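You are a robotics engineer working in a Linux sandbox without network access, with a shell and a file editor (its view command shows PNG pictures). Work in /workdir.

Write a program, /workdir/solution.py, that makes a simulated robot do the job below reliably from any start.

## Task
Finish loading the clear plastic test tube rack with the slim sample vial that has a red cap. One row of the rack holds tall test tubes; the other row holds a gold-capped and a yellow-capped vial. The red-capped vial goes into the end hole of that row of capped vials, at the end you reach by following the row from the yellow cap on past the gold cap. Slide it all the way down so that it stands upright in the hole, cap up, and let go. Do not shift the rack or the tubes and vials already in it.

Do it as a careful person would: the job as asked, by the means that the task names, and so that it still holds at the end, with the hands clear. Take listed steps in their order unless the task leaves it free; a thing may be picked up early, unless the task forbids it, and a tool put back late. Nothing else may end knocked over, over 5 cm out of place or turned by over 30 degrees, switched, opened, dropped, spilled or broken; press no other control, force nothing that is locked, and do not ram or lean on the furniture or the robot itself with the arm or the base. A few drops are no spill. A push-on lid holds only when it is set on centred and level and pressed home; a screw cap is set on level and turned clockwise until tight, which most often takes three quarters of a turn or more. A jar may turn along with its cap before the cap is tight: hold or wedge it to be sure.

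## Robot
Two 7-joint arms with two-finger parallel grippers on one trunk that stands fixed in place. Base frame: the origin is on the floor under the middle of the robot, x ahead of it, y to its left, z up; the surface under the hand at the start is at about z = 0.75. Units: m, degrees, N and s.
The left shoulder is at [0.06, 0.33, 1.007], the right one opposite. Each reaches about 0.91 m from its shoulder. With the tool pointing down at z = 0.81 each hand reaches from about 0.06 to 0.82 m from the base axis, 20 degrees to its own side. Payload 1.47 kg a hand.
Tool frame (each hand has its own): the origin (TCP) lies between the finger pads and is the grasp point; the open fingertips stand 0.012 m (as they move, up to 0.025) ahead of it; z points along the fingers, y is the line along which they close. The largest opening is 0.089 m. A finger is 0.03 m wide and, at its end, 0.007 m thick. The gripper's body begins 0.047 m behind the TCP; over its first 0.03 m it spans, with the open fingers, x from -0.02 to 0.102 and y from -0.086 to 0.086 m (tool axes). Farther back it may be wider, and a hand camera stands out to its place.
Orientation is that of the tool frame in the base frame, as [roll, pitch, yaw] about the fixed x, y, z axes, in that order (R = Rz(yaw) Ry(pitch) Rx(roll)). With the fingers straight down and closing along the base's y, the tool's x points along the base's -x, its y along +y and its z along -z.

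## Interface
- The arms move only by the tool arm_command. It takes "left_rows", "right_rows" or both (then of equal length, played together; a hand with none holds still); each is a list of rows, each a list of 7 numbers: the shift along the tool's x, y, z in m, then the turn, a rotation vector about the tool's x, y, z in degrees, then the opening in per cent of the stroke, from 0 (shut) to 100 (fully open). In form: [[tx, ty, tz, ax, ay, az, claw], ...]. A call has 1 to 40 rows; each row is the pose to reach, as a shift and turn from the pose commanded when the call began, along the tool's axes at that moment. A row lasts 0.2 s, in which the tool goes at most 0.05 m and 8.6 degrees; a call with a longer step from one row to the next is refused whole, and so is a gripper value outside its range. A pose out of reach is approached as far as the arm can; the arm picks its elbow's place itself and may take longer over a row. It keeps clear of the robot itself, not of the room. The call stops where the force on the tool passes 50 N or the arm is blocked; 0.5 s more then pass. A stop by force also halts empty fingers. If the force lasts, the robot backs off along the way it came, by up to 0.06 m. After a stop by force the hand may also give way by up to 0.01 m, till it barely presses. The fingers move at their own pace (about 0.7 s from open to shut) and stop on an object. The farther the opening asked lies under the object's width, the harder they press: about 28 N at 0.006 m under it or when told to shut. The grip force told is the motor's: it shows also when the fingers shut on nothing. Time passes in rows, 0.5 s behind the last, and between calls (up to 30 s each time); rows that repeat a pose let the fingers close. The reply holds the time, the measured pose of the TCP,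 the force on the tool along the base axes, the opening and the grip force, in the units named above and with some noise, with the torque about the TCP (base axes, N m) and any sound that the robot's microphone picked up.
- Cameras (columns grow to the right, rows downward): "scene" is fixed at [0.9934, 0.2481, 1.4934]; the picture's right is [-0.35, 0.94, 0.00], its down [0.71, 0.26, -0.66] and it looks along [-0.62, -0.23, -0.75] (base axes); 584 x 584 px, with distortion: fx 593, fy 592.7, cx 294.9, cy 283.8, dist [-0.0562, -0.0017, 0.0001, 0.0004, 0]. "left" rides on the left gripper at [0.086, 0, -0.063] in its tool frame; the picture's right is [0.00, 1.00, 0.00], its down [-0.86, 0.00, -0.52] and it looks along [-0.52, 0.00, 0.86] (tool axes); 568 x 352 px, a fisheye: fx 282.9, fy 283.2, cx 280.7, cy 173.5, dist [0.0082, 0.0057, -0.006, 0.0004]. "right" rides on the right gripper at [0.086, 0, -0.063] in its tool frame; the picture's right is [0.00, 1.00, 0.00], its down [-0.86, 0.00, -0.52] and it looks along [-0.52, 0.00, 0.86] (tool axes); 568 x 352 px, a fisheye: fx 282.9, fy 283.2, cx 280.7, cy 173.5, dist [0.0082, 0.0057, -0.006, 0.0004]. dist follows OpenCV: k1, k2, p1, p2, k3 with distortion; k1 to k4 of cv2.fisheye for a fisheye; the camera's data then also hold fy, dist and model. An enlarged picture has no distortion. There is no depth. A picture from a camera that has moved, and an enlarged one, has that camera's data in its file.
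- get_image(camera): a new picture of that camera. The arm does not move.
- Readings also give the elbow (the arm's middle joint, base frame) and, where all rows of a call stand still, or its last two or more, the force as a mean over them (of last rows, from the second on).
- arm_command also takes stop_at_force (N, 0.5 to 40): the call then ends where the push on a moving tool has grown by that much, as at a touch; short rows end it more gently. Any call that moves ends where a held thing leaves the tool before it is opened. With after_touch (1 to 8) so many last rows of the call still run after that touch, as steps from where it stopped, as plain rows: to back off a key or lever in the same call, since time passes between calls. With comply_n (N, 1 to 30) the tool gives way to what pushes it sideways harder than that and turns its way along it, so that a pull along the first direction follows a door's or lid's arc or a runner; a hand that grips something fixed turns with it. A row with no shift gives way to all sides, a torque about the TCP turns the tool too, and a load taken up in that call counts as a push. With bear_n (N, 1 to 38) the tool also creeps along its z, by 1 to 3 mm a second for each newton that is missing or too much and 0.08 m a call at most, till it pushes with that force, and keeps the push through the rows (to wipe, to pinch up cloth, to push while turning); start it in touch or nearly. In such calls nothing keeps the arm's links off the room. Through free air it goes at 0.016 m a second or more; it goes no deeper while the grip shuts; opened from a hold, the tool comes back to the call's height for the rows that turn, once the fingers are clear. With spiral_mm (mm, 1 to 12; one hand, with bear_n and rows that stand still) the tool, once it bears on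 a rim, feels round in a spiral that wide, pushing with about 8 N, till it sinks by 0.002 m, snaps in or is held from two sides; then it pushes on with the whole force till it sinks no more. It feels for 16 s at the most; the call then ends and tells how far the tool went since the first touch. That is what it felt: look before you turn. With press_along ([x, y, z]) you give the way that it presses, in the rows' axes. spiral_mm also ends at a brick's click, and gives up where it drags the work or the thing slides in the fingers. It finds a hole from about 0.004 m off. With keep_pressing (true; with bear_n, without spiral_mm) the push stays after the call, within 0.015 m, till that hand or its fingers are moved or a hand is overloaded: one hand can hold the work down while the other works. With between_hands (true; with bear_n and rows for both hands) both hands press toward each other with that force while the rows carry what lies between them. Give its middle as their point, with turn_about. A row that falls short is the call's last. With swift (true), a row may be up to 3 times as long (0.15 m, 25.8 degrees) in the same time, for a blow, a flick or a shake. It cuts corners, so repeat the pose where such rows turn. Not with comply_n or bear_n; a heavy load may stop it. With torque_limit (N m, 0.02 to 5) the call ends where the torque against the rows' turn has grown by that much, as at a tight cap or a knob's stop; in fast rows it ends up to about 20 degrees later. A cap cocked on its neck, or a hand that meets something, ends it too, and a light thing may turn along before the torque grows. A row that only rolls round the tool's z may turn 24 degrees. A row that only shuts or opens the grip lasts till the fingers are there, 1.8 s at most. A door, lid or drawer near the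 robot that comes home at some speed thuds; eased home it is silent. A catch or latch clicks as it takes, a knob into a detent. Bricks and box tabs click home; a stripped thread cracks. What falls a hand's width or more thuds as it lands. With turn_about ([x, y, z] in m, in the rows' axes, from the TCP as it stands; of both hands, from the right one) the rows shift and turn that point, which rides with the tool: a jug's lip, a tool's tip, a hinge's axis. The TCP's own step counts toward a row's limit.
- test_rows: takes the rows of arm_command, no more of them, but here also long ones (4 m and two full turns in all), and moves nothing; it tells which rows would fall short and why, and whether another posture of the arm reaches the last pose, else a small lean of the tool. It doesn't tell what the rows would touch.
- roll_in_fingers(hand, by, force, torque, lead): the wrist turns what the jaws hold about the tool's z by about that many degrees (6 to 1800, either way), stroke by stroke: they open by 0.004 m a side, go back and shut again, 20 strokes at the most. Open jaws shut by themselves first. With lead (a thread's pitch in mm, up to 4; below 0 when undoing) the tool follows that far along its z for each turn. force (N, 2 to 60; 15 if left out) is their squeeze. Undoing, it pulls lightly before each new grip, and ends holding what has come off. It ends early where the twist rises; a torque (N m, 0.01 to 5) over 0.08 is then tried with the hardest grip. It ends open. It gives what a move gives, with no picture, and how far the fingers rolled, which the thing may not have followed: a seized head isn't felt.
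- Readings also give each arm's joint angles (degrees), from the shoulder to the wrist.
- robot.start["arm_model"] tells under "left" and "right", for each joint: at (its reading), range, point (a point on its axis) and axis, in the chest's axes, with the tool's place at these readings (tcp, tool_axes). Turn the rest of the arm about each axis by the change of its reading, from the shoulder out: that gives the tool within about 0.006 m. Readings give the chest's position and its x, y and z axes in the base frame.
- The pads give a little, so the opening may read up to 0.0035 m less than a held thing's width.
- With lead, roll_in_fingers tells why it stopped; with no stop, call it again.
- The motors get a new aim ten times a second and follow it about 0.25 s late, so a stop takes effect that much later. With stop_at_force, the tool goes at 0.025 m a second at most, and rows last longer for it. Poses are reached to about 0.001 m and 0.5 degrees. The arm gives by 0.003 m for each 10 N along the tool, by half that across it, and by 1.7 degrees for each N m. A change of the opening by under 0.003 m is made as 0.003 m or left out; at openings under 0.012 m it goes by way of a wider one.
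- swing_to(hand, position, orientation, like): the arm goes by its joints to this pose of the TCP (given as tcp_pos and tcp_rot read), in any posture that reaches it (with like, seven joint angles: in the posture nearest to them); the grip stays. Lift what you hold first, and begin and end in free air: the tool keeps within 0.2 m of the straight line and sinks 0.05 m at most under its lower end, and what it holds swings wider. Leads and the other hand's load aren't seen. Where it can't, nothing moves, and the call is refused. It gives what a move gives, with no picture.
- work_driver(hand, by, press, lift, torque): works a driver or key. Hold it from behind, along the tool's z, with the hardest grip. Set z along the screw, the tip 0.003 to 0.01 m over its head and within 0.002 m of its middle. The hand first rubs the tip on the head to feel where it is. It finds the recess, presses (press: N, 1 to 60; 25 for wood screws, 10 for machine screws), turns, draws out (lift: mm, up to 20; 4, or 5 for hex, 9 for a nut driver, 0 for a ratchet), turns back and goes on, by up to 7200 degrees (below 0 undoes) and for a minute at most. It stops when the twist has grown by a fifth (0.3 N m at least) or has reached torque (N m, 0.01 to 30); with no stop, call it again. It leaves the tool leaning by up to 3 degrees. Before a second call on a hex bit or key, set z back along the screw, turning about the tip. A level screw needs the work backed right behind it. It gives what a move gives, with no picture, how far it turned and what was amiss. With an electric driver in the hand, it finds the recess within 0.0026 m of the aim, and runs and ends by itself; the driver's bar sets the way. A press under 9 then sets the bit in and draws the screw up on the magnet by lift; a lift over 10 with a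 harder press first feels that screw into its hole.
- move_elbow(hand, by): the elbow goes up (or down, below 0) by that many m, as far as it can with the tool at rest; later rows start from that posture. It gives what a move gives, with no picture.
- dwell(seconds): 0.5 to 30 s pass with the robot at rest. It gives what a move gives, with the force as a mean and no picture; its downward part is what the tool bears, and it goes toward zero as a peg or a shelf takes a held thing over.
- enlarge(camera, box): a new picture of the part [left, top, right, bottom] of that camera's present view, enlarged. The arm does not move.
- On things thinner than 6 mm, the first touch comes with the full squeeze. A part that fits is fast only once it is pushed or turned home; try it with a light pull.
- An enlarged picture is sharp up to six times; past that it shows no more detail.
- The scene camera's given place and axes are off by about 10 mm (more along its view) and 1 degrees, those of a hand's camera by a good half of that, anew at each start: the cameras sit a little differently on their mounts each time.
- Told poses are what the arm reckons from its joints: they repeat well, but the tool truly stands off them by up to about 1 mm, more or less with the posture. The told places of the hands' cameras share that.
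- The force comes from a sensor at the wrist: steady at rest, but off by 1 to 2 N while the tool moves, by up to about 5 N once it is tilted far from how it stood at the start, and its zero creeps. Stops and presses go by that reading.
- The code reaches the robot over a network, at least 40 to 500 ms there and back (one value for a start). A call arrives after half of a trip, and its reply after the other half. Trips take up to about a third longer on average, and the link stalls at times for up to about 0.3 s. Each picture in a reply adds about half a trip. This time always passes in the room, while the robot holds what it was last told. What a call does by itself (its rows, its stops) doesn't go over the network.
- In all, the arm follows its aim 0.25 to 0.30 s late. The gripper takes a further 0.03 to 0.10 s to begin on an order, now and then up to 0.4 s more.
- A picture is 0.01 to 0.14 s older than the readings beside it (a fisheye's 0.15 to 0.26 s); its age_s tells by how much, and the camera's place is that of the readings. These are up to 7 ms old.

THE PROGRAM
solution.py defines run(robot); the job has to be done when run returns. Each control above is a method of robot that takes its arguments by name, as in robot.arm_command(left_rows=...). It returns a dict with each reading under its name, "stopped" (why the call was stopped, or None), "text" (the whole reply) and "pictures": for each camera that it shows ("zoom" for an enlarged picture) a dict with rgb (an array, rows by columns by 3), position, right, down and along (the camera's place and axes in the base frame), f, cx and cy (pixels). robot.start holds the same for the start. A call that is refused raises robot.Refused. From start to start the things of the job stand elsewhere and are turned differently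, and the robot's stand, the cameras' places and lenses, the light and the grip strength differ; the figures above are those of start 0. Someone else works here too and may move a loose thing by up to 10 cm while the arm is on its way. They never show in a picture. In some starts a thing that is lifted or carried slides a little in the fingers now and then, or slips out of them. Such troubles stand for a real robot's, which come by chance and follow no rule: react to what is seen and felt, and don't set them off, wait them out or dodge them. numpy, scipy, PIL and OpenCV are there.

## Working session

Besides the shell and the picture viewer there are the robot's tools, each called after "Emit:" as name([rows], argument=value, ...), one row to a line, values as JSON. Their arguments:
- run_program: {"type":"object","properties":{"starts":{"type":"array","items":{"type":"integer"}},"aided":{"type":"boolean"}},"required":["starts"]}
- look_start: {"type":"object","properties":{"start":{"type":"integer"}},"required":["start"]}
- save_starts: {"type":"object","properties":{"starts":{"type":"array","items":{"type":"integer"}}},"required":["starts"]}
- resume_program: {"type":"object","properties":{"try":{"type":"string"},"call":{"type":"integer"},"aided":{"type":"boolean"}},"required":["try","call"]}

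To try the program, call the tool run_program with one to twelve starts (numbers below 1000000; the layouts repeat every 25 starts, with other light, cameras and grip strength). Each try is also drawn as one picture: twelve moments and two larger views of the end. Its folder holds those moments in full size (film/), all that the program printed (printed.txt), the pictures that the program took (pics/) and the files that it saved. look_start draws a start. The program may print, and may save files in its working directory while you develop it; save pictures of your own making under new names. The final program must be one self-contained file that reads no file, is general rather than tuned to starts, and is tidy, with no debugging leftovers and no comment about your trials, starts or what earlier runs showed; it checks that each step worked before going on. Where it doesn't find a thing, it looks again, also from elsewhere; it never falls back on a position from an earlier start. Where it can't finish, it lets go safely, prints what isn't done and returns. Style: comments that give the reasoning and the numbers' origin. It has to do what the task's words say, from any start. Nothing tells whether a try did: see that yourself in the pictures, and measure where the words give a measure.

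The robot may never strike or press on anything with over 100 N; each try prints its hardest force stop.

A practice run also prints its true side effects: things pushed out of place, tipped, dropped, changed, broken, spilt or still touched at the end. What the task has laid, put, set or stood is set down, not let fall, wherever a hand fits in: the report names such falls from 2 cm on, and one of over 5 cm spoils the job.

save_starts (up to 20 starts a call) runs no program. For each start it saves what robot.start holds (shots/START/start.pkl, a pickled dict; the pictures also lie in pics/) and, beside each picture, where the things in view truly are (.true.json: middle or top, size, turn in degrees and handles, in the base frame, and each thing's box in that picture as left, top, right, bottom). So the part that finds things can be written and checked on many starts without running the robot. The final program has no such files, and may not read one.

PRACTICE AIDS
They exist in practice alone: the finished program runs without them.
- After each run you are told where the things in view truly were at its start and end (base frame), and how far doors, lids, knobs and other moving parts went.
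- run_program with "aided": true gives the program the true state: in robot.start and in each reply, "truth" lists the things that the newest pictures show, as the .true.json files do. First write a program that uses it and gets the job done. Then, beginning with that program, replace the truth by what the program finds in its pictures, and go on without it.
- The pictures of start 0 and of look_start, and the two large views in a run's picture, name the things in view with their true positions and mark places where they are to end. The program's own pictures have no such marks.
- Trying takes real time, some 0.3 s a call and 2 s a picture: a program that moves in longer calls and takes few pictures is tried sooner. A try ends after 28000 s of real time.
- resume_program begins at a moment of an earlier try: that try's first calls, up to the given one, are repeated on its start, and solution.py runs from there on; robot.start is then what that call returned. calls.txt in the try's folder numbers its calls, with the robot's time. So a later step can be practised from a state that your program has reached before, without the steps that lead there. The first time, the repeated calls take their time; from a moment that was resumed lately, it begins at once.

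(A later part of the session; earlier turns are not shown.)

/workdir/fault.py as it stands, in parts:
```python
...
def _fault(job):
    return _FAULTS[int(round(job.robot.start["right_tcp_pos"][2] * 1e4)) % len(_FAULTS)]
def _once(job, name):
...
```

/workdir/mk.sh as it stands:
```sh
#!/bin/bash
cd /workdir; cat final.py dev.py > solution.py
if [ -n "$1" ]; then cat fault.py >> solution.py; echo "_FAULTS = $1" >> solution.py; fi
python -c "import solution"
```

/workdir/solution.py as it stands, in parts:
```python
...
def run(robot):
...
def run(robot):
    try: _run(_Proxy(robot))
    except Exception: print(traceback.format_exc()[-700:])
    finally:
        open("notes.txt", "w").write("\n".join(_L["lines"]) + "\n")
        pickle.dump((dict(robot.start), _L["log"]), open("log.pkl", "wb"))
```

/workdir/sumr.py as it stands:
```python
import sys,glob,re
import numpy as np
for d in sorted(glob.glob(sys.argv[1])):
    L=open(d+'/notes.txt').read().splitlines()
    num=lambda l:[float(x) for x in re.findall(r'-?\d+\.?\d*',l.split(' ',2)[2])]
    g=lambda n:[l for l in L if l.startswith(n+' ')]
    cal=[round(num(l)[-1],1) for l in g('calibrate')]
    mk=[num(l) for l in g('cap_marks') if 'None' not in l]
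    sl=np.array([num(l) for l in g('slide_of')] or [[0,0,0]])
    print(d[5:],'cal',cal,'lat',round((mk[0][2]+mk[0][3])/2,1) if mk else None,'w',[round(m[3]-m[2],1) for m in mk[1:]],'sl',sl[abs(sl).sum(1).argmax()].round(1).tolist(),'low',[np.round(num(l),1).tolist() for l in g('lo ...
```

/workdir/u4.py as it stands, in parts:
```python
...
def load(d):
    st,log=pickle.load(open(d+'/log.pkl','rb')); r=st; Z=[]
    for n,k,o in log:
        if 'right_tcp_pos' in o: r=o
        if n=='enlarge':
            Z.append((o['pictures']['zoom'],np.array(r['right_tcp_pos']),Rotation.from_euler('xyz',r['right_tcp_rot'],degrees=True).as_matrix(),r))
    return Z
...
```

Emit:
run_program(starts=[31003,41004,51005,61006,71008,81009,91011,121012,131013,141015,151017,161022])

```text
start 31003: the program ran to its end; ended at 65 s after 42 calls; force stops 0; side effects: none; picture: runs/017_start31003/film.png
truly, at the start (base frame, m): red-capped sample vial middle [0.375, -0.02, 0.789], turned -46.0 degrees; front left rack hole top [0.724, 0.04, 0.757], turned 86.0 degrees; square sample cap middle [0.375, -0.02, 0.831], turned -46.0 degrees; test tube middle [0.703, 0.167, 0.832], turned 90.0 degrees; test tube middle [0.702, 0.142, 0.832], turned 90.0 degrees; test tube middle [0.7, 0.117, 0.832], turned 90.0 degrees; toner cap middle [0.701, -0.264, 0.918], turned 178.0 degrees; test tube middle [0.698, 0.092, 0.832], turned 90.0 degrees; square sample cap middle [0.731, 0.14, 0.842], turned 86.0 degrees; test tube middle [0.696, 0.067, 0.832], turned 90.0 degrees; large storage basket middle [0.576, 0.482, 0.83], turned 89.0 degrees; white wiping cloth middle [0.575, 0.42, 0.754], its own corners [[0.638, 0.364, 0.754], [0.62, 0.492, 0.754], [0.511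, 0.477, 0.754], [0.529, 0.348, 0.755]], 100% lying open; wide sample cap middle [0.727, 0.09, 0.82], turned 90.0 degrees; sample cap middle [0.55, 0.52, 0.818], turned 90.0 degrees; yellow-capped sample vial middle [0.731, 0.14, 0.798], turned 86.0 degrees; test tube rack middle [0.713, 0.104, 0.786], turned 86.0 degrees
truly, at the end (base frame, m): red-capped sample vial middle [0.724, 0.04, 0.796], turned 46.0 degrees; front left rack hole top [0.724, 0.04, 0.757], turned 86.0 degrees; square sample cap middle [0.724, 0.04, 0.838], turned 46.0 degrees; test tube middle [0.696, 0.067, 0.832], turned 90.0 degrees; dropper cap middle [0.747, 0.0, 0.806], turned 125.0 degrees; test tube middle [0.698, 0.092, 0.832], turned 90.0 degrees; dropper cap middle [0.766, 0.035, 0.804], turned 120.0 degrees; wide sample cap middle [0.727, 0.09, 0.82], turned 90.0 degrees; test tube middle [0.7, 0.117, 0.832], turned 90.0 degrees; square sample cap middle [0.731, 0.14, 0.842], turned 86.0 degrees; test tube middle [0.702, 0.142, 0.832], turned 90.0 degrees; test tube middle [0.703, 0.167, 0.832], turned 90.0 degrees; dropper bottle middle [0.747, 0.0, 0.785], turned 125.0 degrees; gold-capped sample vial middle [0.727, 0.09, 0.787], turned 90.0 degrees; dropper bottle middle [0.766, 0.035, 0.783], turned 120.0 degrees; test tube rack middle [0.713, 0.104, 0.786], turned 86.0 degrees
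Done: the red-capped vial stands in the end hole, and the rack is where it was.

start 41004: the program ran to its end; ended at 68 s after 42 calls; force stops 0; side effects: none; picture: runs/017_start41004/film.png
truly, at the start (base frame, m): red-capped sample vial middle [0.388, 0.031, 0.789], turned -49.0 degrees; front left rack hole top [0.724, 0.09, 0.757], turned 86.0 degrees; square sample cap middle [0.388, 0.031, 0.831], turned -49.0 degrees; toner cap middle [0.701, -0.214, 0.918], turned 178.0 degrees; toner bottle middle [0.701, -0.214, 0.835], turned 178.0 degrees; flacon cap middle [0.679, -0.129, 0.764], turned 93.0 degrees; sample cap middle [0.733, -0.189, 0.815], turned 90.0 degrees; sample cap middle [0.742, -0.211, 0.814], turned 90.0 degrees; flacon cap middle [0.683, -0.021, 0.764], turned 84.0 degrees; white-capped sample tube middle [0.733, -0.189, 0.781], turned 90.0 degrees; wide sample cap middle [0.758, -0.21, 0.813], turned 90.0 degrees; yellow-capped sample tube middle [0.742, -0.211, 0.781], turned 90.0 degrees; green perfume flacon middle [0.731, -0.126, 0.764], turned 93.0 degrees; test tube middle [0.703, 0.217, 0.832], turned 90.0 degrees; test tube middle [0.702, 0.192, 0.832], turned 90.0 degrees; test tube middle [0.7, 0.167, 0.832], turned 90.0 degrees
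truly, at the end (base frame, m): red-capped sample vial middle [0.724, 0.09, 0.796], turned 45.0 degrees; front left rack hole top [0.724, 0.09, 0.757], turned 86.0 degrees; square sample cap middle [0.724, 0.09, 0.838], turned 45.0 degrees; test tube middle [0.696, 0.117, 0.832], turned 90.0 degrees; dropper cap middle [0.746, 0.05, 0.806], turned 125.0 degrees; test tube middle [0.698, 0.142, 0.832], turned 90.0 degrees; dropper cap middle [0.766, 0.085, 0.804], turned 120.0 degrees; wide sample cap middle [0.727, 0.14, 0.82], turned 90.0 degrees; test tube middle [0.7, 0.167, 0.832], turned 90.0 degrees; square sample cap middle [0.731, 0.19, 0.842], turned 86.0 degrees; test tube middle [0.702, 0.192, 0.832], turned 90.0 degrees; test tube middle [0.703, 0.217, 0.832], turned 90.0 degrees; dropper bottle middle [0.746, 0.05, 0.785], turned 125.0 degrees; gold-capped sample vial middle [0.727, 0.14, 0.787], turned 90.0 degrees; dropper bottle middle [0.766, 0.085, 0.783], turned 120.0 degrees; test tube rack middle [0.713, 0.154, 0.786], turned 86.0 degrees
Done: the red-capped vial stands in the end hole, and the rack is where it was.

start 51005: the program ran to its end; ended at 68 s after 42 calls; force stops 0; side effects: none; picture: runs/017_start51005/film.png
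truly, at the start (base frame, m): red-capped sample vial middle [0.572, -0.046, 0.789], turned 45.0 degrees; front left rack hole top [0.774, -0.01, 0.757], turned 86.0 degrees; square sample cap middle [0.572, -0.046, 0.831], turned 45.0 degrees; toner cap middle [0.751, -0.314, 0.918], turned 178.0 degrees; test tube middle [0.753, 0.117, 0.832], turned 90.0 degrees; test tube middle [0.752, 0.092, 0.832], turned 90.0 degrees; test tube middle [0.75, 0.067, 0.832], turned 90.0 degrees; large storage basket middle [0.626, 0.432, 0.83], turned 89.0 degrees; test tube middle [0.748, 0.042, 0.832], turned 90.0 degrees; white wiping cloth middle [0.625, 0.37, 0.754], its own corners [[0.688, 0.314, 0.754], [0.67, 0.442, 0.754], [0.561, 0.427, 0.754], [0.579, 0.298, 0.755]], 100% lying open; test tube middle [0.746, 0.017, 0.832], turned 90.0 degrees; square sample cap middle [0.781, 0.09, 0.842], turned 86.0 degrees; sample cap middle [0.6, 0.47, 0.818], turned 90.0 degrees; toner bottle middle [0.751, -0.314, 0.835], turned 178.0 degrees; flacon cap middle [0.729, -0.229, 0.764], turned 93.0 degrees; flacon cap middle [0.733, -0.121, 0.764], turned 84.0 degrees
truly, at the end (base frame, m): red-capped sample vial middle [0.773, -0.01, 0.796], turned 135.0 degrees; front left rack hole top [0.774, -0.01, 0.757], turned 86.0 degrees; square sample cap middle [0.773, -0.01, 0.838], turned 135.0 degrees; test tube middle [0.746, 0.017, 0.832], turned 90.0 degrees; dropper cap middle [0.797, -0.05, 0.806], turned 125.0 degrees; test tube middle [0.748, 0.042, 0.832], turned 90.0 degrees; dropper cap middle [0.816, -0.015, 0.804], turned 120.0 degrees; wide sample cap middle [0.777, 0.04, 0.82], turned 90.0 degrees; test tube middle [0.75, 0.067, 0.832], turned 90.0 degrees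; square sample cap middle [0.781, 0.09, 0.842], turned 86.0 degrees; test tube middle [0.752, 0.092, 0.832], turned 90.0 degrees; test tube middle [0.753, 0.117, 0.832], turned 90.0 degrees; dropper bottle middle [0.797, -0.05, 0.785], turned 125.0 degrees; gold-capped sample vial middle [0.777, 0.04, 0.787], turned 90.0 degrees; dropper bottle middle [0.816, -0.015, 0.783], turned 120.0 degrees; test tube rack middle [0.763, 0.054, 0.786], turned 86.0 degrees
Done: the red-capped vial stands in the end hole, and the rack is where it was.

start 61006: the program ran to its end; ended at 61 s after 42 calls; force stops 0; side effects: none; picture: runs/017_start61006/film.png
truly, at the start (base frame, m): red-capped sample vial middle [0.392, 0.038, 0.789], turned 149.0 degrees; front left rack hole top [0.724, 0.09, 0.757], turned 86.0 degrees; square sample cap middle [0.392, 0.038, 0.831], turned 149.0 degrees; toner cap middle [0.701, -0.214, 0.918], turned 178.0 degrees; toner bottle middle [0.701, -0.214, 0.835], turned 178.0 degrees; flacon cap middle [0.679, -0.129, 0.764], turned 93.0 degrees; sample cap middle [0.733, -0.189, 0.815], turned 90.0 degrees; sample cap middle [0.742, -0.211, 0.814], turned 90.0 degrees; flacon cap middle [0.683, -0.021, 0.764], turned 84.0 degrees; wide sample cap middle [0.758, -0.21, 0.813], turned 90.0 degrees; test tube middle [0.703, 0.217, 0.832], turned 90.0 degrees; test tube middle [0.702, 0.192, 0.832], turned 90.0 degrees; white-capped sample tube middle [0.733, -0.189, 0.781], turned 90.0 degrees; test tube middle [0.7, 0.167, 0.832], turned 90.0 degrees; large storage basket middle [0.576, 0.532, 0.83], turned 89.0 degrees; test tube middle [0.698, 0.142, 0.832], turned 90.0 degrees
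truly, at the end (base frame, m): red-capped sample vial middle [0.723, 0.091, 0.796], turned -135.0 degrees; front left rack hole top [0.724, 0.09, 0.757], turned 86.0 degrees; square sample cap middle [0.723, 0.091, 0.838], turned -135.0 degrees; test tube middle [0.696, 0.117, 0.832], turned 90.0 degrees; dropper cap middle [0.746, 0.05, 0.806], turned 125.0 degrees; test tube middle [0.698, 0.142, 0.832], turned 90.0 degrees; dropper cap middle [0.766, 0.085, 0.804], turned 120.0 degrees; wide sample cap middle [0.727, 0.14, 0.82], turned 90.0 degrees; test tube middle [0.7, 0.167, 0.832], turned 90.0 degrees; square sample cap middle [0.731, 0.19, 0.842], turned 86.0 degrees; test tube middle [0.702, 0.192, 0.832], turned 90.0 degrees; test tube middle [0.703, 0.217, 0.832], turned 90.0 degrees; dropper bottle middle [0.746, 0.05, 0.785], turned 125.0 degrees; gold-capped sample vial middle [0.727, 0.14, 0.787], turned 90.0 degrees; dropper bottle middle [0.766, 0.085, 0.783], turned 120.0 degrees; test tube rack middle [0.713, 0.154, 0.786], turned 86.0 degrees
Done: the red-capped vial stands in the end hole, and the rack is where it was.

start 71008: the program ran to its end; ended at 61 s after 42 calls; force stops 0; side effects: none; picture: runs/017_start71008/film.png
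truly, at the start (base frame, m): red-capped sample vial middle [0.449, -0.041, 0.789], turned -85.0 degrees; front left rack hole top [0.724, 0.04, 0.757], turned 86.0 degrees; square sample cap middle [0.449, -0.041, 0.831], turned -85.0 degrees; toner cap middle [0.701, -0.264, 0.918], turned 178.0 degrees; toner bottle middle [0.701, -0.264, 0.835], turned 178.0 degrees; flacon cap middle [0.679, -0.179, 0.764], turned 93.0 degrees; flacon cap middle [0.683, -0.071, 0.764], turned 84.0 degrees; sample cap middle [0.733, -0.239, 0.815], turned 90.0 degrees; test tube middle [0.696, 0.067, 0.832], turned 90.0 degrees; sample cap middle [0.742, -0.261, 0.814], turned 90.0 degrees; dropper cap middle [0.747, 0.0, 0.806], turned 125.0 degrees; white-capped sample tube middle [0.733, -0.239, 0.781], turned 90.0 degrees; test tube middle [0.698, 0.092, 0.832], turned 90.0 degrees; wide sample cap middle [0.758, -0.26, 0.813], turned 90.0 degrees; green perfume flacon middle [0.731, -0.176, 0.764], turned 93.0 degrees; black perfume flacon middle [0.736, -0.077, 0.764], turned 84.0 degrees
truly, at the end (base frame, m): red-capped sample vial middle [0.724, 0.041, 0.796], turned 45.0 degrees; front left rack hole top [0.724, 0.04, 0.757], turned 86.0 degrees; square sample cap middle [0.724, 0.041, 0.838], turned 45.0 degrees; test tube middle [0.696, 0.067, 0.832], turned 90.0 degrees; dropper cap middle [0.747, 0.0, 0.806], turned 125.0 degrees; test tube middle [0.698, 0.092, 0.832], turned 90.0 degrees; dropper cap middle [0.766, 0.035, 0.804], turned 120.0 degrees; wide sample cap middle [0.727, 0.09, 0.82], turned 90.0 degrees; test tube middle [0.7, 0.117, 0.832], turned 90.0 degrees; square sample cap middle [0.731, 0.14, 0.842], turned 86.0 degrees; test tube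 middle [0.702, 0.142, 0.832], turned 90.0 degrees; test tube middle [0.703, 0.167, 0.832], turned 90.0 degrees; dropper bottle middle [0.747, 0.0, 0.785], turned 125.0 degrees; gold-capped sample vial middle [0.727, 0.09, 0.787], turned 90.0 degrees; dropper bottle middle [0.766, 0.035, 0.783], turned 120.0 degrees; test tube rack middle [0.713, 0.104, 0.786], turned 86.0 degrees
Done: the red-capped vial stands in the end hole, and the rack is where it was.

start 81009: the program ran to its end; ended at 59 s after 42 calls; force stops 0; side effects: none; picture: runs/017_start81009/film.png
truly, at the start (base frame, m): red-capped sample vial middle [0.521, -0.092, 0.789], turned -160.0 degrees; front left rack hole top [0.724, -0.01, 0.757], turned 86.0 degrees; square sample cap middle [0.521, -0.092, 0.831], turned -160.0 degrees; toner cap middle [0.701, -0.314, 0.918], turned 178.0 degrees; toner bottle middle [0.701, -0.314, 0.835], turned 178.0 degrees; flacon cap middle [0.679, -0.229, 0.764], turned 93.0 degrees; sample cap middle [0.733, -0.289, 0.815], turned 90.0 degrees; flacon cap middle [0.683, -0.121, 0.764], turned 84.0 degrees; sample cap middle [0.742, -0.311, 0.814], turned 90.0 degrees; test tube middle [0.703, 0.117, 0.832], turned 90.0 degrees; test tube middle [0.702, 0.092, 0.832], turned 90.0 degrees; white-capped sample tube middle [0.733, -0.289, 0.781], turned 90.0 degrees; test tube middle [0.7, 0.067, 0.832], turned 90.0 degrees; wide sample cap middle [0.758, -0.31, 0.813], turned 90.0 degrees; test tube middle [0.698, 0.042, 0.832], turned 90.0 degrees; test tube middle [0.696, 0.017, 0.832], turned 90.0 degrees
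truly, at the end (base frame, m): red-capped sample vial middle [0.724, -0.009, 0.796], turned -45.0 degrees; front left rack hole top [0.724, -0.01, 0.757], turned 86.0 degrees; square sample cap middle [0.724, -0.009, 0.838], turned -45.0 degrees; test tube middle [0.696, 0.017, 0.832], turned 90.0 degrees; dropper cap middle [0.747, -0.05, 0.806], turned 125.0 degrees; test tube middle [0.698, 0.042, 0.832], turned 90.0 degrees; dropper cap middle [0.766, -0.015, 0.804], turned 120.0 degrees; wide sample cap middle [0.727, 0.04, 0.82], turned 90.0 degrees; test tube middle [0.7, 0.067, 0.832], turned 90.0 degrees; square sample cap middle [0.731, 0.09, 0.842], turned 86.0 degrees; test tube middle [0.702, 0.092, 0.832], turned 90.0 degrees; test tube middle [0.703, 0.117, 0.832], turned 90.0 degrees; dropper bottle middle [0.747, -0.05, 0.785], turned 125.0 degrees; gold-capped sample vial middle [0.727, 0.04, 0.787], turned 90.0 degrees; dropper bottle middle [0.766, -0.015, 0.783], turned 120.0 degrees; test tube rack middle [0.713, 0.054, 0.786], turned 86.0 degrees
Done: the red-capped vial stands in the end hole, and the rack is where it was.

start 91011: the program ran to its end; ended at 74 s after 42 calls; force stops 0; side effects: none; picture: runs/017_start91011/film.png
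truly, at the start (base frame, m): red-capped sample vial middle [0.435, -0.033, 0.789], turned -49.0 degrees; front left rack hole top [0.724, -0.01, 0.757], turned 86.0 degrees; toner cap middle [0.701, -0.314, 0.918], turned 178.0 degrees; toner bottle middle [0.701, -0.314, 0.835], turned 178.0 degrees; sample cap middle [0.733, -0.289, 0.815], turned 90.0 degrees; sample cap middle [0.742, -0.311, 0.814], turned 90.0 degrees; square sample cap middle [0.435, -0.033, 0.831], turned -49.0 degrees; flacon cap middle [0.679, -0.229, 0.764], turned 93.0 degrees; wide sample cap middle [0.758, -0.31, 0.813], turned 90.0 degrees; white-capped sample tube middle [0.733, -0.289, 0.781], turned 90.0 degrees; yellow-capped sample tube middle [0.742, -0.311, 0.781], turned 90.0 degrees; wide frosted sample tube middle [0.758, -0.31, 0.78], turned 90.0 degrees; lettered box lid middle [0.572, -0.554, 0.778], turned 91.0 degrees; green perfume flacon middle [0.731, -0.226, 0.764], turned 93.0 degrees; flacon cap middle [0.683, -0.121, 0.764], turned 84.0 degrees; test tube middle [0.703, 0.117, 0.832], turned 90.0 degrees
truly, at the end (base frame, m): red-capped sample vial middle [0.724, -0.01, 0.796], turned 45.0 degrees; front left rack hole top [0.724, -0.01, 0.757], turned 86.0 degrees; square sample cap middle [0.724, -0.01, 0.838], turned 45.0 degrees; test tube middle [0.696, 0.017, 0.832], turned 90.0 degrees; dropper cap middle [0.747, -0.05, 0.806], turned 125.0 degrees; test tube middle [0.698, 0.042, 0.832], turned 90.0 degrees; dropper cap middle [0.766, -0.015, 0.804], turned 120.0 degrees; wide sample cap middle [0.727, 0.04, 0.82], turned 90.0 degrees; test tube middle [0.7, 0.067, 0.832], turned 90.0 degrees; square sample cap middle [0.731, 0.09, 0.842],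 turned 86.0 degrees; test tube middle [0.702, 0.092, 0.832], turned 90.0 degrees; test tube middle [0.703, 0.117, 0.832], turned 90.0 degrees; dropper bottle middle [0.747, -0.05, 0.785], turned 125.0 degrees; gold-capped sample vial middle [0.727, 0.04, 0.787], turned 90.0 degrees; dropper bottle middle [0.766, -0.015, 0.783], turned 120.0 degrees; test tube rack middle [0.713, 0.054, 0.786], turned 86.0 degrees
Done: the red-capped vial stands in the end hole, and the rack is where it was.

start 121012: the program ran to its end; ended at 64 s after 42 calls; force stops 0; side effects: none; picture: runs/017_start121012/film.png
truly, at the start (base frame, m): red-capped sample vial middle [0.403, -0.052, 0.789], turned -110.0 degrees; front left rack hole top [0.774, 0.04, 0.757], turned 86.0 degrees; square sample cap middle [0.403, -0.052, 0.831], turned -110.0 degrees; test tube middle [0.75, 0.117, 0.832], turned 90.0 degrees; test tube middle [0.752, 0.142, 0.832], turned 90.0 degrees; test tube middle [0.748, 0.092, 0.832], turned 90.0 degrees; test tube middle [0.753, 0.167, 0.832], turned 90.0 degrees; test tube middle [0.746, 0.067, 0.832], turned 90.0 degrees; square sample cap middle [0.781, 0.14, 0.842], turned 86.0 degrees; wide sample cap middle [0.777, 0.09, 0.82], turned 90.0 degrees; test tube rack middle [0.763, 0.104, 0.786], turned 86.0 degrees; yellow-capped sample vial middle [0.781, 0.14, 0.798], turned 86.0 degrees; gold-capped sample vial middle [0.777, 0.09, 0.787], turned 90.0 degrees; toner cap middle [0.751, -0.264, 0.918], turned 178.0 degrees; dropper cap middle [0.797, 0.0, 0.806], turned 125.0 degrees
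truly, at the end (base frame, m): red-capped sample vial middle [0.773, 0.041, 0.796], turned -45.0 degrees; front left rack hole top [0.774, 0.04, 0.757], turned 86.0 degrees; square sample cap middle [0.773, 0.041, 0.838], turned -45.0 degrees; test tube middle [0.746, 0.067, 0.832], turned 90.0 degrees; dropper cap middle [0.797, 0.0, 0.806], turned 125.0 degrees; test tube middle [0.748, 0.092, 0.832], turned 90.0 degrees; dropper cap middle [0.816, 0.035, 0.804], turned 120.0 degrees; wide sample cap middle [0.777, 0.09, 0.82], turned 90.0 degrees; test tube middle [0.75, 0.117, 0.832], turned 90.0 degrees; square sample cap middle [0.781, 0.14, 0.842], turned 86.0 degrees; test tube middle [0.752, 0.142, 0.832], turned 90.0 degrees; test tube middle [0.753, 0.167, 0.832], turned 90.0 degrees; dropper bottle middle [0.797, 0.0, 0.785], turned 125.0 degrees; gold-capped sample vial middle [0.777, 0.09, 0.787], turned 90.0 degrees; dropper bottle middle [0.816, 0.035, 0.783], turned 120.0 degrees; test tube rack middle [0.763, 0.104, 0.786], turned 86.0 degrees
Done: the red-capped vial stands in the end hole, and the rack is where it was.

start 131013: the program ran to its end; ended at 56 s after 42 calls; force stops 0; side effects: none; picture: runs/017_start131013/film.png
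truly, at the start (base frame, m): red-capped sample vial middle [0.496, -0.006, 0.789], turned 148.0 degrees; front left rack hole top [0.724, 0.04, 0.757], turned 86.0 degrees; square sample cap middle [0.496, -0.006, 0.831], turned 148.0 degrees; test tube middle [0.703, 0.167, 0.832], turned 90.0 degrees; test tube middle [0.702, 0.142, 0.832], turned 90.0 degrees; toner cap middle [0.701, -0.264, 0.918], turned 178.0 degrees; test tube middle [0.7, 0.117, 0.832], turned 90.0 degrees; test tube middle [0.698, 0.092, 0.832], turned 90.0 degrees; large storage basket middle [0.576, 0.482, 0.83], turned 89.0 degrees; square sample cap middle [0.731, 0.14, 0.842], turned 86.0 degrees; test tube middle [0.696, 0.067, 0.832], turned 90.0 degrees; white wiping cloth middle [0.575, 0.42, 0.754], its own corners [[0.638, 0.364, 0.754], [0.62, 0.492, 0.754], [0.511, 0.477, 0.754], [0.529, 0.348, 0.755]], 100% lying open; sample cap middle [0.55, 0.52, 0.818], turned 90.0 degrees; wide sample cap middle [0.727, 0.09, 0.82], turned 90.0 degrees; slim glass vial middle [0.73, 0.346, 0.819], turned 88.0 degrees; yellow-capped sample vial middle [0.731, 0.14, 0.798], turned 86.0 degrees
truly, at the end (base frame, m): red-capped sample vial middle [0.724, 0.04, 0.796], turned -135.0 degrees; front left rack hole top [0.724, 0.04, 0.757], turned 86.0 degrees; square sample cap middle [0.724, 0.04, 0.838], turned -135.0 degrees; test tube middle [0.696, 0.067, 0.832], turned 90.0 degrees; dropper cap middle [0.747, 0.0, 0.806], turned 125.0 degrees; test tube middle [0.698, 0.092, 0.832], turned 90.0 degrees; dropper cap middle [0.766, 0.035, 0.804], turned 120.0 degrees; wide sample cap middle [0.727, 0.09, 0.82], turned 90.0 degrees; test tube middle [0.7, 0.117, 0.832], turned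 90.0 degrees; square sample cap middle [0.731, 0.14, 0.842], turned 86.0 degrees; test tube middle [0.702, 0.142, 0.832], turned 90.0 degrees; test tube middle [0.703, 0.167, 0.832], turned 90.0 degrees; dropper bottle middle [0.747, 0.0, 0.785], turned 125.0 degrees; gold-capped sample vial middle [0.727, 0.09, 0.787], turned 90.0 degrees; dropper bottle middle [0.766, 0.035, 0.783], turned 120.0 degrees; test tube rack middle [0.713, 0.104, 0.786], turned 86.0 degrees
Done: the red-capped vial stands in the end hole, and the rack is where it was.

start 141015: the program ran to its end; ended at 60 s after 42 calls; force stops 0; side effects: none; picture: runs/017_start141015/film.png
truly, at the start (base frame, m): red-capped sample vial middle [0.365, -0.083, 0.789], turned 117.0 degrees; front left rack hole top [0.724, -0.01, 0.757], turned 86.0 degrees; square sample cap middle [0.365, -0.083, 0.831], turned 117.0 degrees; test tube middle [0.7, 0.067, 0.832], turned 90.0 degrees; test tube middle [0.698, 0.042, 0.832], turned 90.0 degrees; test tube middle [0.702, 0.092, 0.832], turned 90.0 degrees; test tube middle [0.696, 0.017, 0.832], turned 90.0 degrees; test tube middle [0.703, 0.117, 0.832], turned 90.0 degrees; toner cap middle [0.701, -0.314, 0.918], turned 178.0 degrees; square sample cap middle [0.731, 0.09, 0.842], turned 86.0 degrees; wide sample cap middle [0.727, 0.04, 0.82], turned 90.0 degrees; test tube rack middle [0.713, 0.054, 0.786], turned 86.0 degrees; yellow-capped sample vial middle [0.731, 0.09, 0.798], turned 86.0 degrees
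truly, at the end (base frame, m): red-capped sample vial middle [0.724, -0.009, 0.796], turned -135.0 degrees; front left rack hole top [0.724, -0.01, 0.757], turned 86.0 degrees; square sample cap middle [0.724, -0.009, 0.838], turned -135.0 degrees; test tube middle [0.696, 0.017, 0.832], turned 90.0 degrees; dropper cap middle [0.746, -0.051, 0.806], turned 125.0 degrees; test tube middle [0.698, 0.042, 0.832], turned 90.0 degrees; dropper cap middle [0.766, -0.016, 0.804], turned 120.0 degrees; wide sample cap middle [0.727, 0.04, 0.82], turned 90.0 degrees; test tube middle [0.7, 0.067, 0.832], turned 90.0 degrees; square sample cap middle [0.731, 0.09, 0.842], turned 86.0 degrees; test tube middle [0.702, 0.092, 0.832], turned 90.0 degrees; test tube middle [0.703, 0.117, 0.832], turned 90.0 degrees; dropper bottle middle [0.746, -0.051, 0.785], turned 125.0 degrees; gold-capped sample vial middle [0.727, 0.04, 0.787], turned 90.0 degrees; dropper bottle middle [0.766, -0.016, 0.783], turned 120.0 degrees; test tube rack middle [0.713, 0.054, 0.786], turned 86.0 degrees
Done: the red-capped vial stands in the end hole, and the rack is where it was.

start 151017: the program ran to its end; ended at 59 s after 42 calls; force stops 0; side effects: none; picture: runs/017_start151017/film.png
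truly, at the start (base frame, m): red-capped sample vial middle [0.553, 0.062, 0.789], turned 130.0 degrees; front left rack hole top [0.774, 0.09, 0.757], turned 86.0 degrees; square sample cap middle [0.553, 0.062, 0.831], turned 130.0 degrees; toner cap middle [0.751, -0.214, 0.918], turned 178.0 degrees; toner bottle middle [0.751, -0.214, 0.835], turned 178.0 degrees; flacon cap middle [0.729, -0.129, 0.764], turned 93.0 degrees; flacon cap middle [0.733, -0.021, 0.764], turned 84.0 degrees; sample cap middle [0.783, -0.189, 0.815], turned 90.0 degrees; sample cap middle [0.791, -0.211, 0.814], turned 90.0 degrees; white-capped sample tube middle [0.783, -0.189, 0.781], turned 90.0 degrees; wide sample cap middle [0.807, -0.21, 0.813], turned 90.0 degrees; green perfume flacon middle [0.781, -0.126, 0.764], turned 93.0 degrees; yellow-capped sample tube middle [0.791, -0.211, 0.781], turned 90.0 degrees; test tube middle [0.746, 0.117, 0.832], turned 90.0 degrees; lettered box lid middle [0.622, -0.454, 0.778], turned 91.0 degrees; test tube middle [0.753, 0.217, 0.832], turned 90.0 degrees
truly, at the end (base frame, m): red-capped sample vial middle [0.774, 0.09, 0.796], turned -135.0 degrees; front left rack hole top [0.774, 0.09, 0.757], turned 86.0 degrees; square sample cap middle [0.774, 0.09, 0.838], turned -135.0 degrees; test tube middle [0.746, 0.117, 0.832], turned 90.0 degrees; dropper cap middle [0.796, 0.049, 0.806], turned 125.0 degrees; test tube middle [0.748, 0.142, 0.832], turned 90.0 degrees; dropper cap middle [0.816, 0.084, 0.804], turned 120.0 degrees; wide sample cap middle [0.777, 0.14, 0.82], turned 90.0 degrees; test tube middle [0.75, 0.167, 0.832], turned 90.0 degrees; square sample cap middle [0.781, 0.19, 0.842], turned 86.0 degrees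; test tube middle [0.752, 0.192, 0.832], turned 90.0 degrees; test tube middle [0.753, 0.217, 0.832], turned 90.0 degrees; dropper bottle middle [0.796, 0.049, 0.785], turned 125.0 degrees; gold-capped sample vial middle [0.777, 0.14, 0.787], turned 90.0 degrees; dropper bottle middle [0.816, 0.084, 0.783], turned 120.0 degrees; test tube rack middle [0.764, 0.154, 0.786], turned 86.0 degrees
Done: the red-capped vial stands in the end hole, and the rack is where it was.

start 161022: the program ran to its end; ended at 56 s after 42 calls; force stops 0; side effects: none; picture: runs/017_start161022/film.png
truly, at the start (base frame, m): red-capped sample vial middle [0.333, -0.024, 0.789], turned 37.0 degrees; front left rack hole top [0.724, 0.04, 0.757], turned 86.0 degrees; square sample cap middle [0.333, -0.024, 0.831], turned 37.0 degrees; toner cap middle [0.701, -0.264, 0.918], turned 178.0 degrees; test tube middle [0.703, 0.167, 0.832], turned 90.0 degrees; test tube middle [0.702, 0.142, 0.832], turned 90.0 degrees; test tube middle [0.7, 0.117, 0.832], turned 90.0 degrees; test tube middle [0.698, 0.092, 0.832], turned 90.0 degrees; large storage basket middle [0.576, 0.482, 0.83], turned 89.0 degrees; square sample cap middle [0.731, 0.14, 0.842], turned 86.0 degrees; test tube middle [0.696, 0.067, 0.832], turned 90.0 degrees; toner bottle middle [0.701, -0.264, 0.835], turned 178.0 degrees; white wiping cloth middle [0.575, 0.42, 0.754], its own corners [[0.638, 0.364, 0.754], [0.62, 0.492, 0.754], [0.511, 0.477, 0.754], [0.529, 0.348, 0.755]], 100% lying open; wide sample cap middle [0.727, 0.09, 0.82], turned 90.0 degrees; sample cap middle [0.733, -0.239, 0.815], turned 90.0 degrees; flacon cap middle [0.679, -0.179, 0.764], turned 93.0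 degrees
truly, at the end (base frame, m): red-capped sample vial middle [0.724, 0.04, 0.796], turned 135.0 degrees; front left rack hole top [0.724, 0.04, 0.757], turned 86.0 degrees; square sample cap middle [0.724, 0.04, 0.838], turned 135.0 degrees; test tube middle [0.696, 0.067, 0.832], turned 90.0 degrees; dropper cap middle [0.747, 0.0, 0.806], turned 125.0 degrees; test tube middle [0.698, 0.092, 0.832], turned 90.0 degrees; dropper cap middle [0.766, 0.035, 0.804], turned 120.0 degrees; wide sample cap middle [0.727, 0.09, 0.82], turned 90.0 degrees; test tube middle [0.7, 0.117, 0.832], turned 90.0 degrees; square sample cap middle [0.731, 0.14, 0.842], turned 86.0 degrees; test tube middle [0.702, 0.142, 0.832], turned 90.0 degrees; test tube middle [0.703, 0.167, 0.832], turned 90.0 degrees; dropper bottle middle [0.747, 0.0, 0.785], turned 125.0 degrees; gold-capped sample vial middle [0.727, 0.09, 0.787], turned 90.0 degrees; dropper bottle middle [0.766, 0.035, 0.783], turned 120.0 degrees; test tube rack middle [0.713, 0.104, 0.786], turned 86.0 degrees
Done: the red-capped vial stands in the end hole, and the rack is where it was.
```

```bash
cd /workdir; python sumr.py 'runs/017_*'; for d in runs/017_*; do echo $d $(grep -m1 fit_cap $d/notes.txt) $(grep -m1 -B3 fit_cap $d/notes.txt | grep swing | cut -c1-50); done
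```

```text
017_start121012 cal [1.4] lat -1.6 w [12.8, 12.8, 12.8, 12.8, 12.8] sl [0.0, 0.0, 0.0] low [[0.0, -0.2, -0.2]] seat [-0.9, 0.3, -2.4] 
017_start131013 cal [1.1] lat 0.1 w [12.7, 12.7, 12.7, 12.7, 12.7] sl [0.0, 0.0, 0.0] low [[0.8, 0.1, 0.2]] seat [0.9, 0.3, -1.8] 
017_start141015 cal [1.7] lat -1.4 w [12.8, 12.7, 12.8, 12.8, 12.8] sl [0.0, 0.0, 0.0] low [[0.6, -0.1, -0.2]] seat [0.4, 0.1, 0.4] 
017_start151017 cal [1.2] lat -0.3 w [12.6, 12.6, 12.6, 12.6, 12.6] sl [0.0, 0.0, 0.0] low [[0.4, -0.2, -0.6]] seat [-0.2, -0.8, -0.7] 
017_start161022 cal [2.3] lat 0.3 w [12.8, 12.7, 12.8, 12.8, 12.8] sl [0.0, 0.0, 0.0] low [[0.2, -0.2, -0.4]] seat [0.7, -0.4, -1.2] 
017_start31003 cal [1.4] lat -0.2 w [12.8, 12.8, 12.8, 12.8, 12.8] sl [0.0, 0.0, 0.0] low [[0.3, -0.5, -0.9]] seat [0.1, -0.6, -2.5] 
017_start41004 cal [0.6] lat 0.3 w [12.8, 12.8, 12.8, 12.8, 12.8] sl [0.0, 0.0, 0.0] low [[0.2, 0.5, -0.8]] seat [0.3, -0.1, -3.2] 
017_start51005 cal [1.5] lat -0.2 w [12.7, 12.7, 12.7, 12.7, 12.7] sl [0.0, 0.0, 0.0] low [[-0.5, -0.0, -0.1]] seat [-1.3, 0.2, -1.2] 
017_start61006 cal [1.2] lat -0.6 w [12.8, 12.8, 12.8, 12.8, 12.8] sl [0.0, 0.0, 0.0] low [[0.1, 0.1, -0.6]] seat [-0.5, 0.5, -2.6] 
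017_start71008 cal [1.0] lat -0.2 w [12.7, 12.7, 12.7, 12.7, 12.7] sl [0.0, 0.0, 0.0] low [[0.6, -0.1, -0.3]] seat [0.1, 0.5, -1.2] 
017_start81009 cal [1.3] lat -0.0 w [12.8, 12.8, 12.8, 12.8, 12.8] sl [-0.2, -0.1, -0.3] low [[0.1, -0.1, -0.5]] seat [-1.0, 1.2, -1.8] 
017_start91011 cal [1.0] lat -0.3 w [12.8, 12.7, 12.7, 12.7, 12.7] sl [0.0, 0.0, 0.0] low [[0.1, 0.1, -0.3]] seat [-0.1, -0.3, -0.4] 
runs/017_start121012 fit_cap 13 [401.87 -52.58 831. ] 69.712 False #11 swing 25.300 [0.4044, -0.0517, 0.9993] [-18
runs/017_start131013 fit_cap 13 [494.36 -7.48 833.11] -32.525 False #11 swing 22.400 [0.4855, -0.0062, 1.0011] [ 48
runs/017_start141015 fit_cap 13 [364.85 -84.96 833.34] 26.781 False #11 swing 21.800 [0.3565, -0.0852, 0.9995] [ -6
runs/017_start151017 fit_cap 13 [554.28 60.48 831.81] 40.305 False #11 swing 22.900 [0.5406, 0.0474, 1.0008] [ 35
runs/017_start161022 fit_cap 13 [333.19 -24.26 832.66] 37.403 False #11 swing 20.300 [0.324, -0.0142, 0.9999] [ -1 -
runs/017_start31003 fit_cap 13 [373.66 -20.17 831.99] 44.169 False #11 swing 23.300 [0.3768, -0.0167, 0.9998] [ -9
runs/017_start41004 fit_cap 13 [387.52 30.89 832.59] 41.103 False #11 swing 25.700 [0.3826, 0.0319, 1.0009] [ 49
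runs/017_start51005 fit_cap 13 [572.25 -46.85 833.24] 44.577 False #11 swing 24.900 [0.5739, -0.0475, 1.0] [ 35 11
runs/017_start61006 fit_cap 13 [393.08 36.42 832.4 ] -31.504 False #11 swing 23.300 [0.3951, 0.0317, 0.9999] [ 48
runs/017_start71008 fit_cap 13 [449.2 -42.61 833.12] 5.467 False #11 swing 23.200 [0.4386, -0.0462, 1.0011] [ 45
runs/017_start81009 fit_cap 13 [521.75 -92.52 832.81] 19.556 False #11 swing 23.100 [0.5219, -0.0864, 1.0001] [ 44
runs/017_start91011 fit_cap 13 [435.93 -34.17 832.11] 41.245 False #11 swing 27.200 [0.4285, -0.0316, 1.0006] [ 44
```

```bash
cd /workdir && cat > mkf.py <<'E'
import sys,glob,pickle,subprocess
F=eval(sys.argv[1]); D={}
for s,f in F.items():
    st,_=pickle.load(open(sorted(glob.glob(f'runs/*_start{s}/log.pkl'))[0],'rb'))
    D[int(round(st['right_tcp_pos'][2]*1e4))]=f
assert len(D)==len(F)
subprocess.run(['./mk.sh',repr(D)])
E
sed -i 's/return _FAULTS\[int(round(job.robot.start\["right_tcp_pos"\]\[2\] \* 1e4)) % len(_FAULTS)\]/return _FAULTS[int(round(job.robot.start["right_tcp_pos"][2] * 1e4))]/' fault.py; grep -n "return _FAULTS" fault.py
python mkf.py '{31003:("slide",.002,.003,4),41004:("slide",0,0,12),51005:("move",.09,.03),61006:("blind",),71008:("rack",.03,.02,0),81009:("miss",.005,2)}'; tail -1 solution.py
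```

```text
6:    return _FAULTS[int(round(job.robot.start["right_tcp_pos"][2] * 1e4))]
_FAULTS = {10735: ('slide', 0.002, 0.003, 4), 10089: ('slide', 0, 0, 12), 10611: ('move', 0.09, 0.03), 10511: ('blind',), 10349: ('rack', 0.03, 0.02, 0), 10429: ('miss', 0.005, 2)}
```

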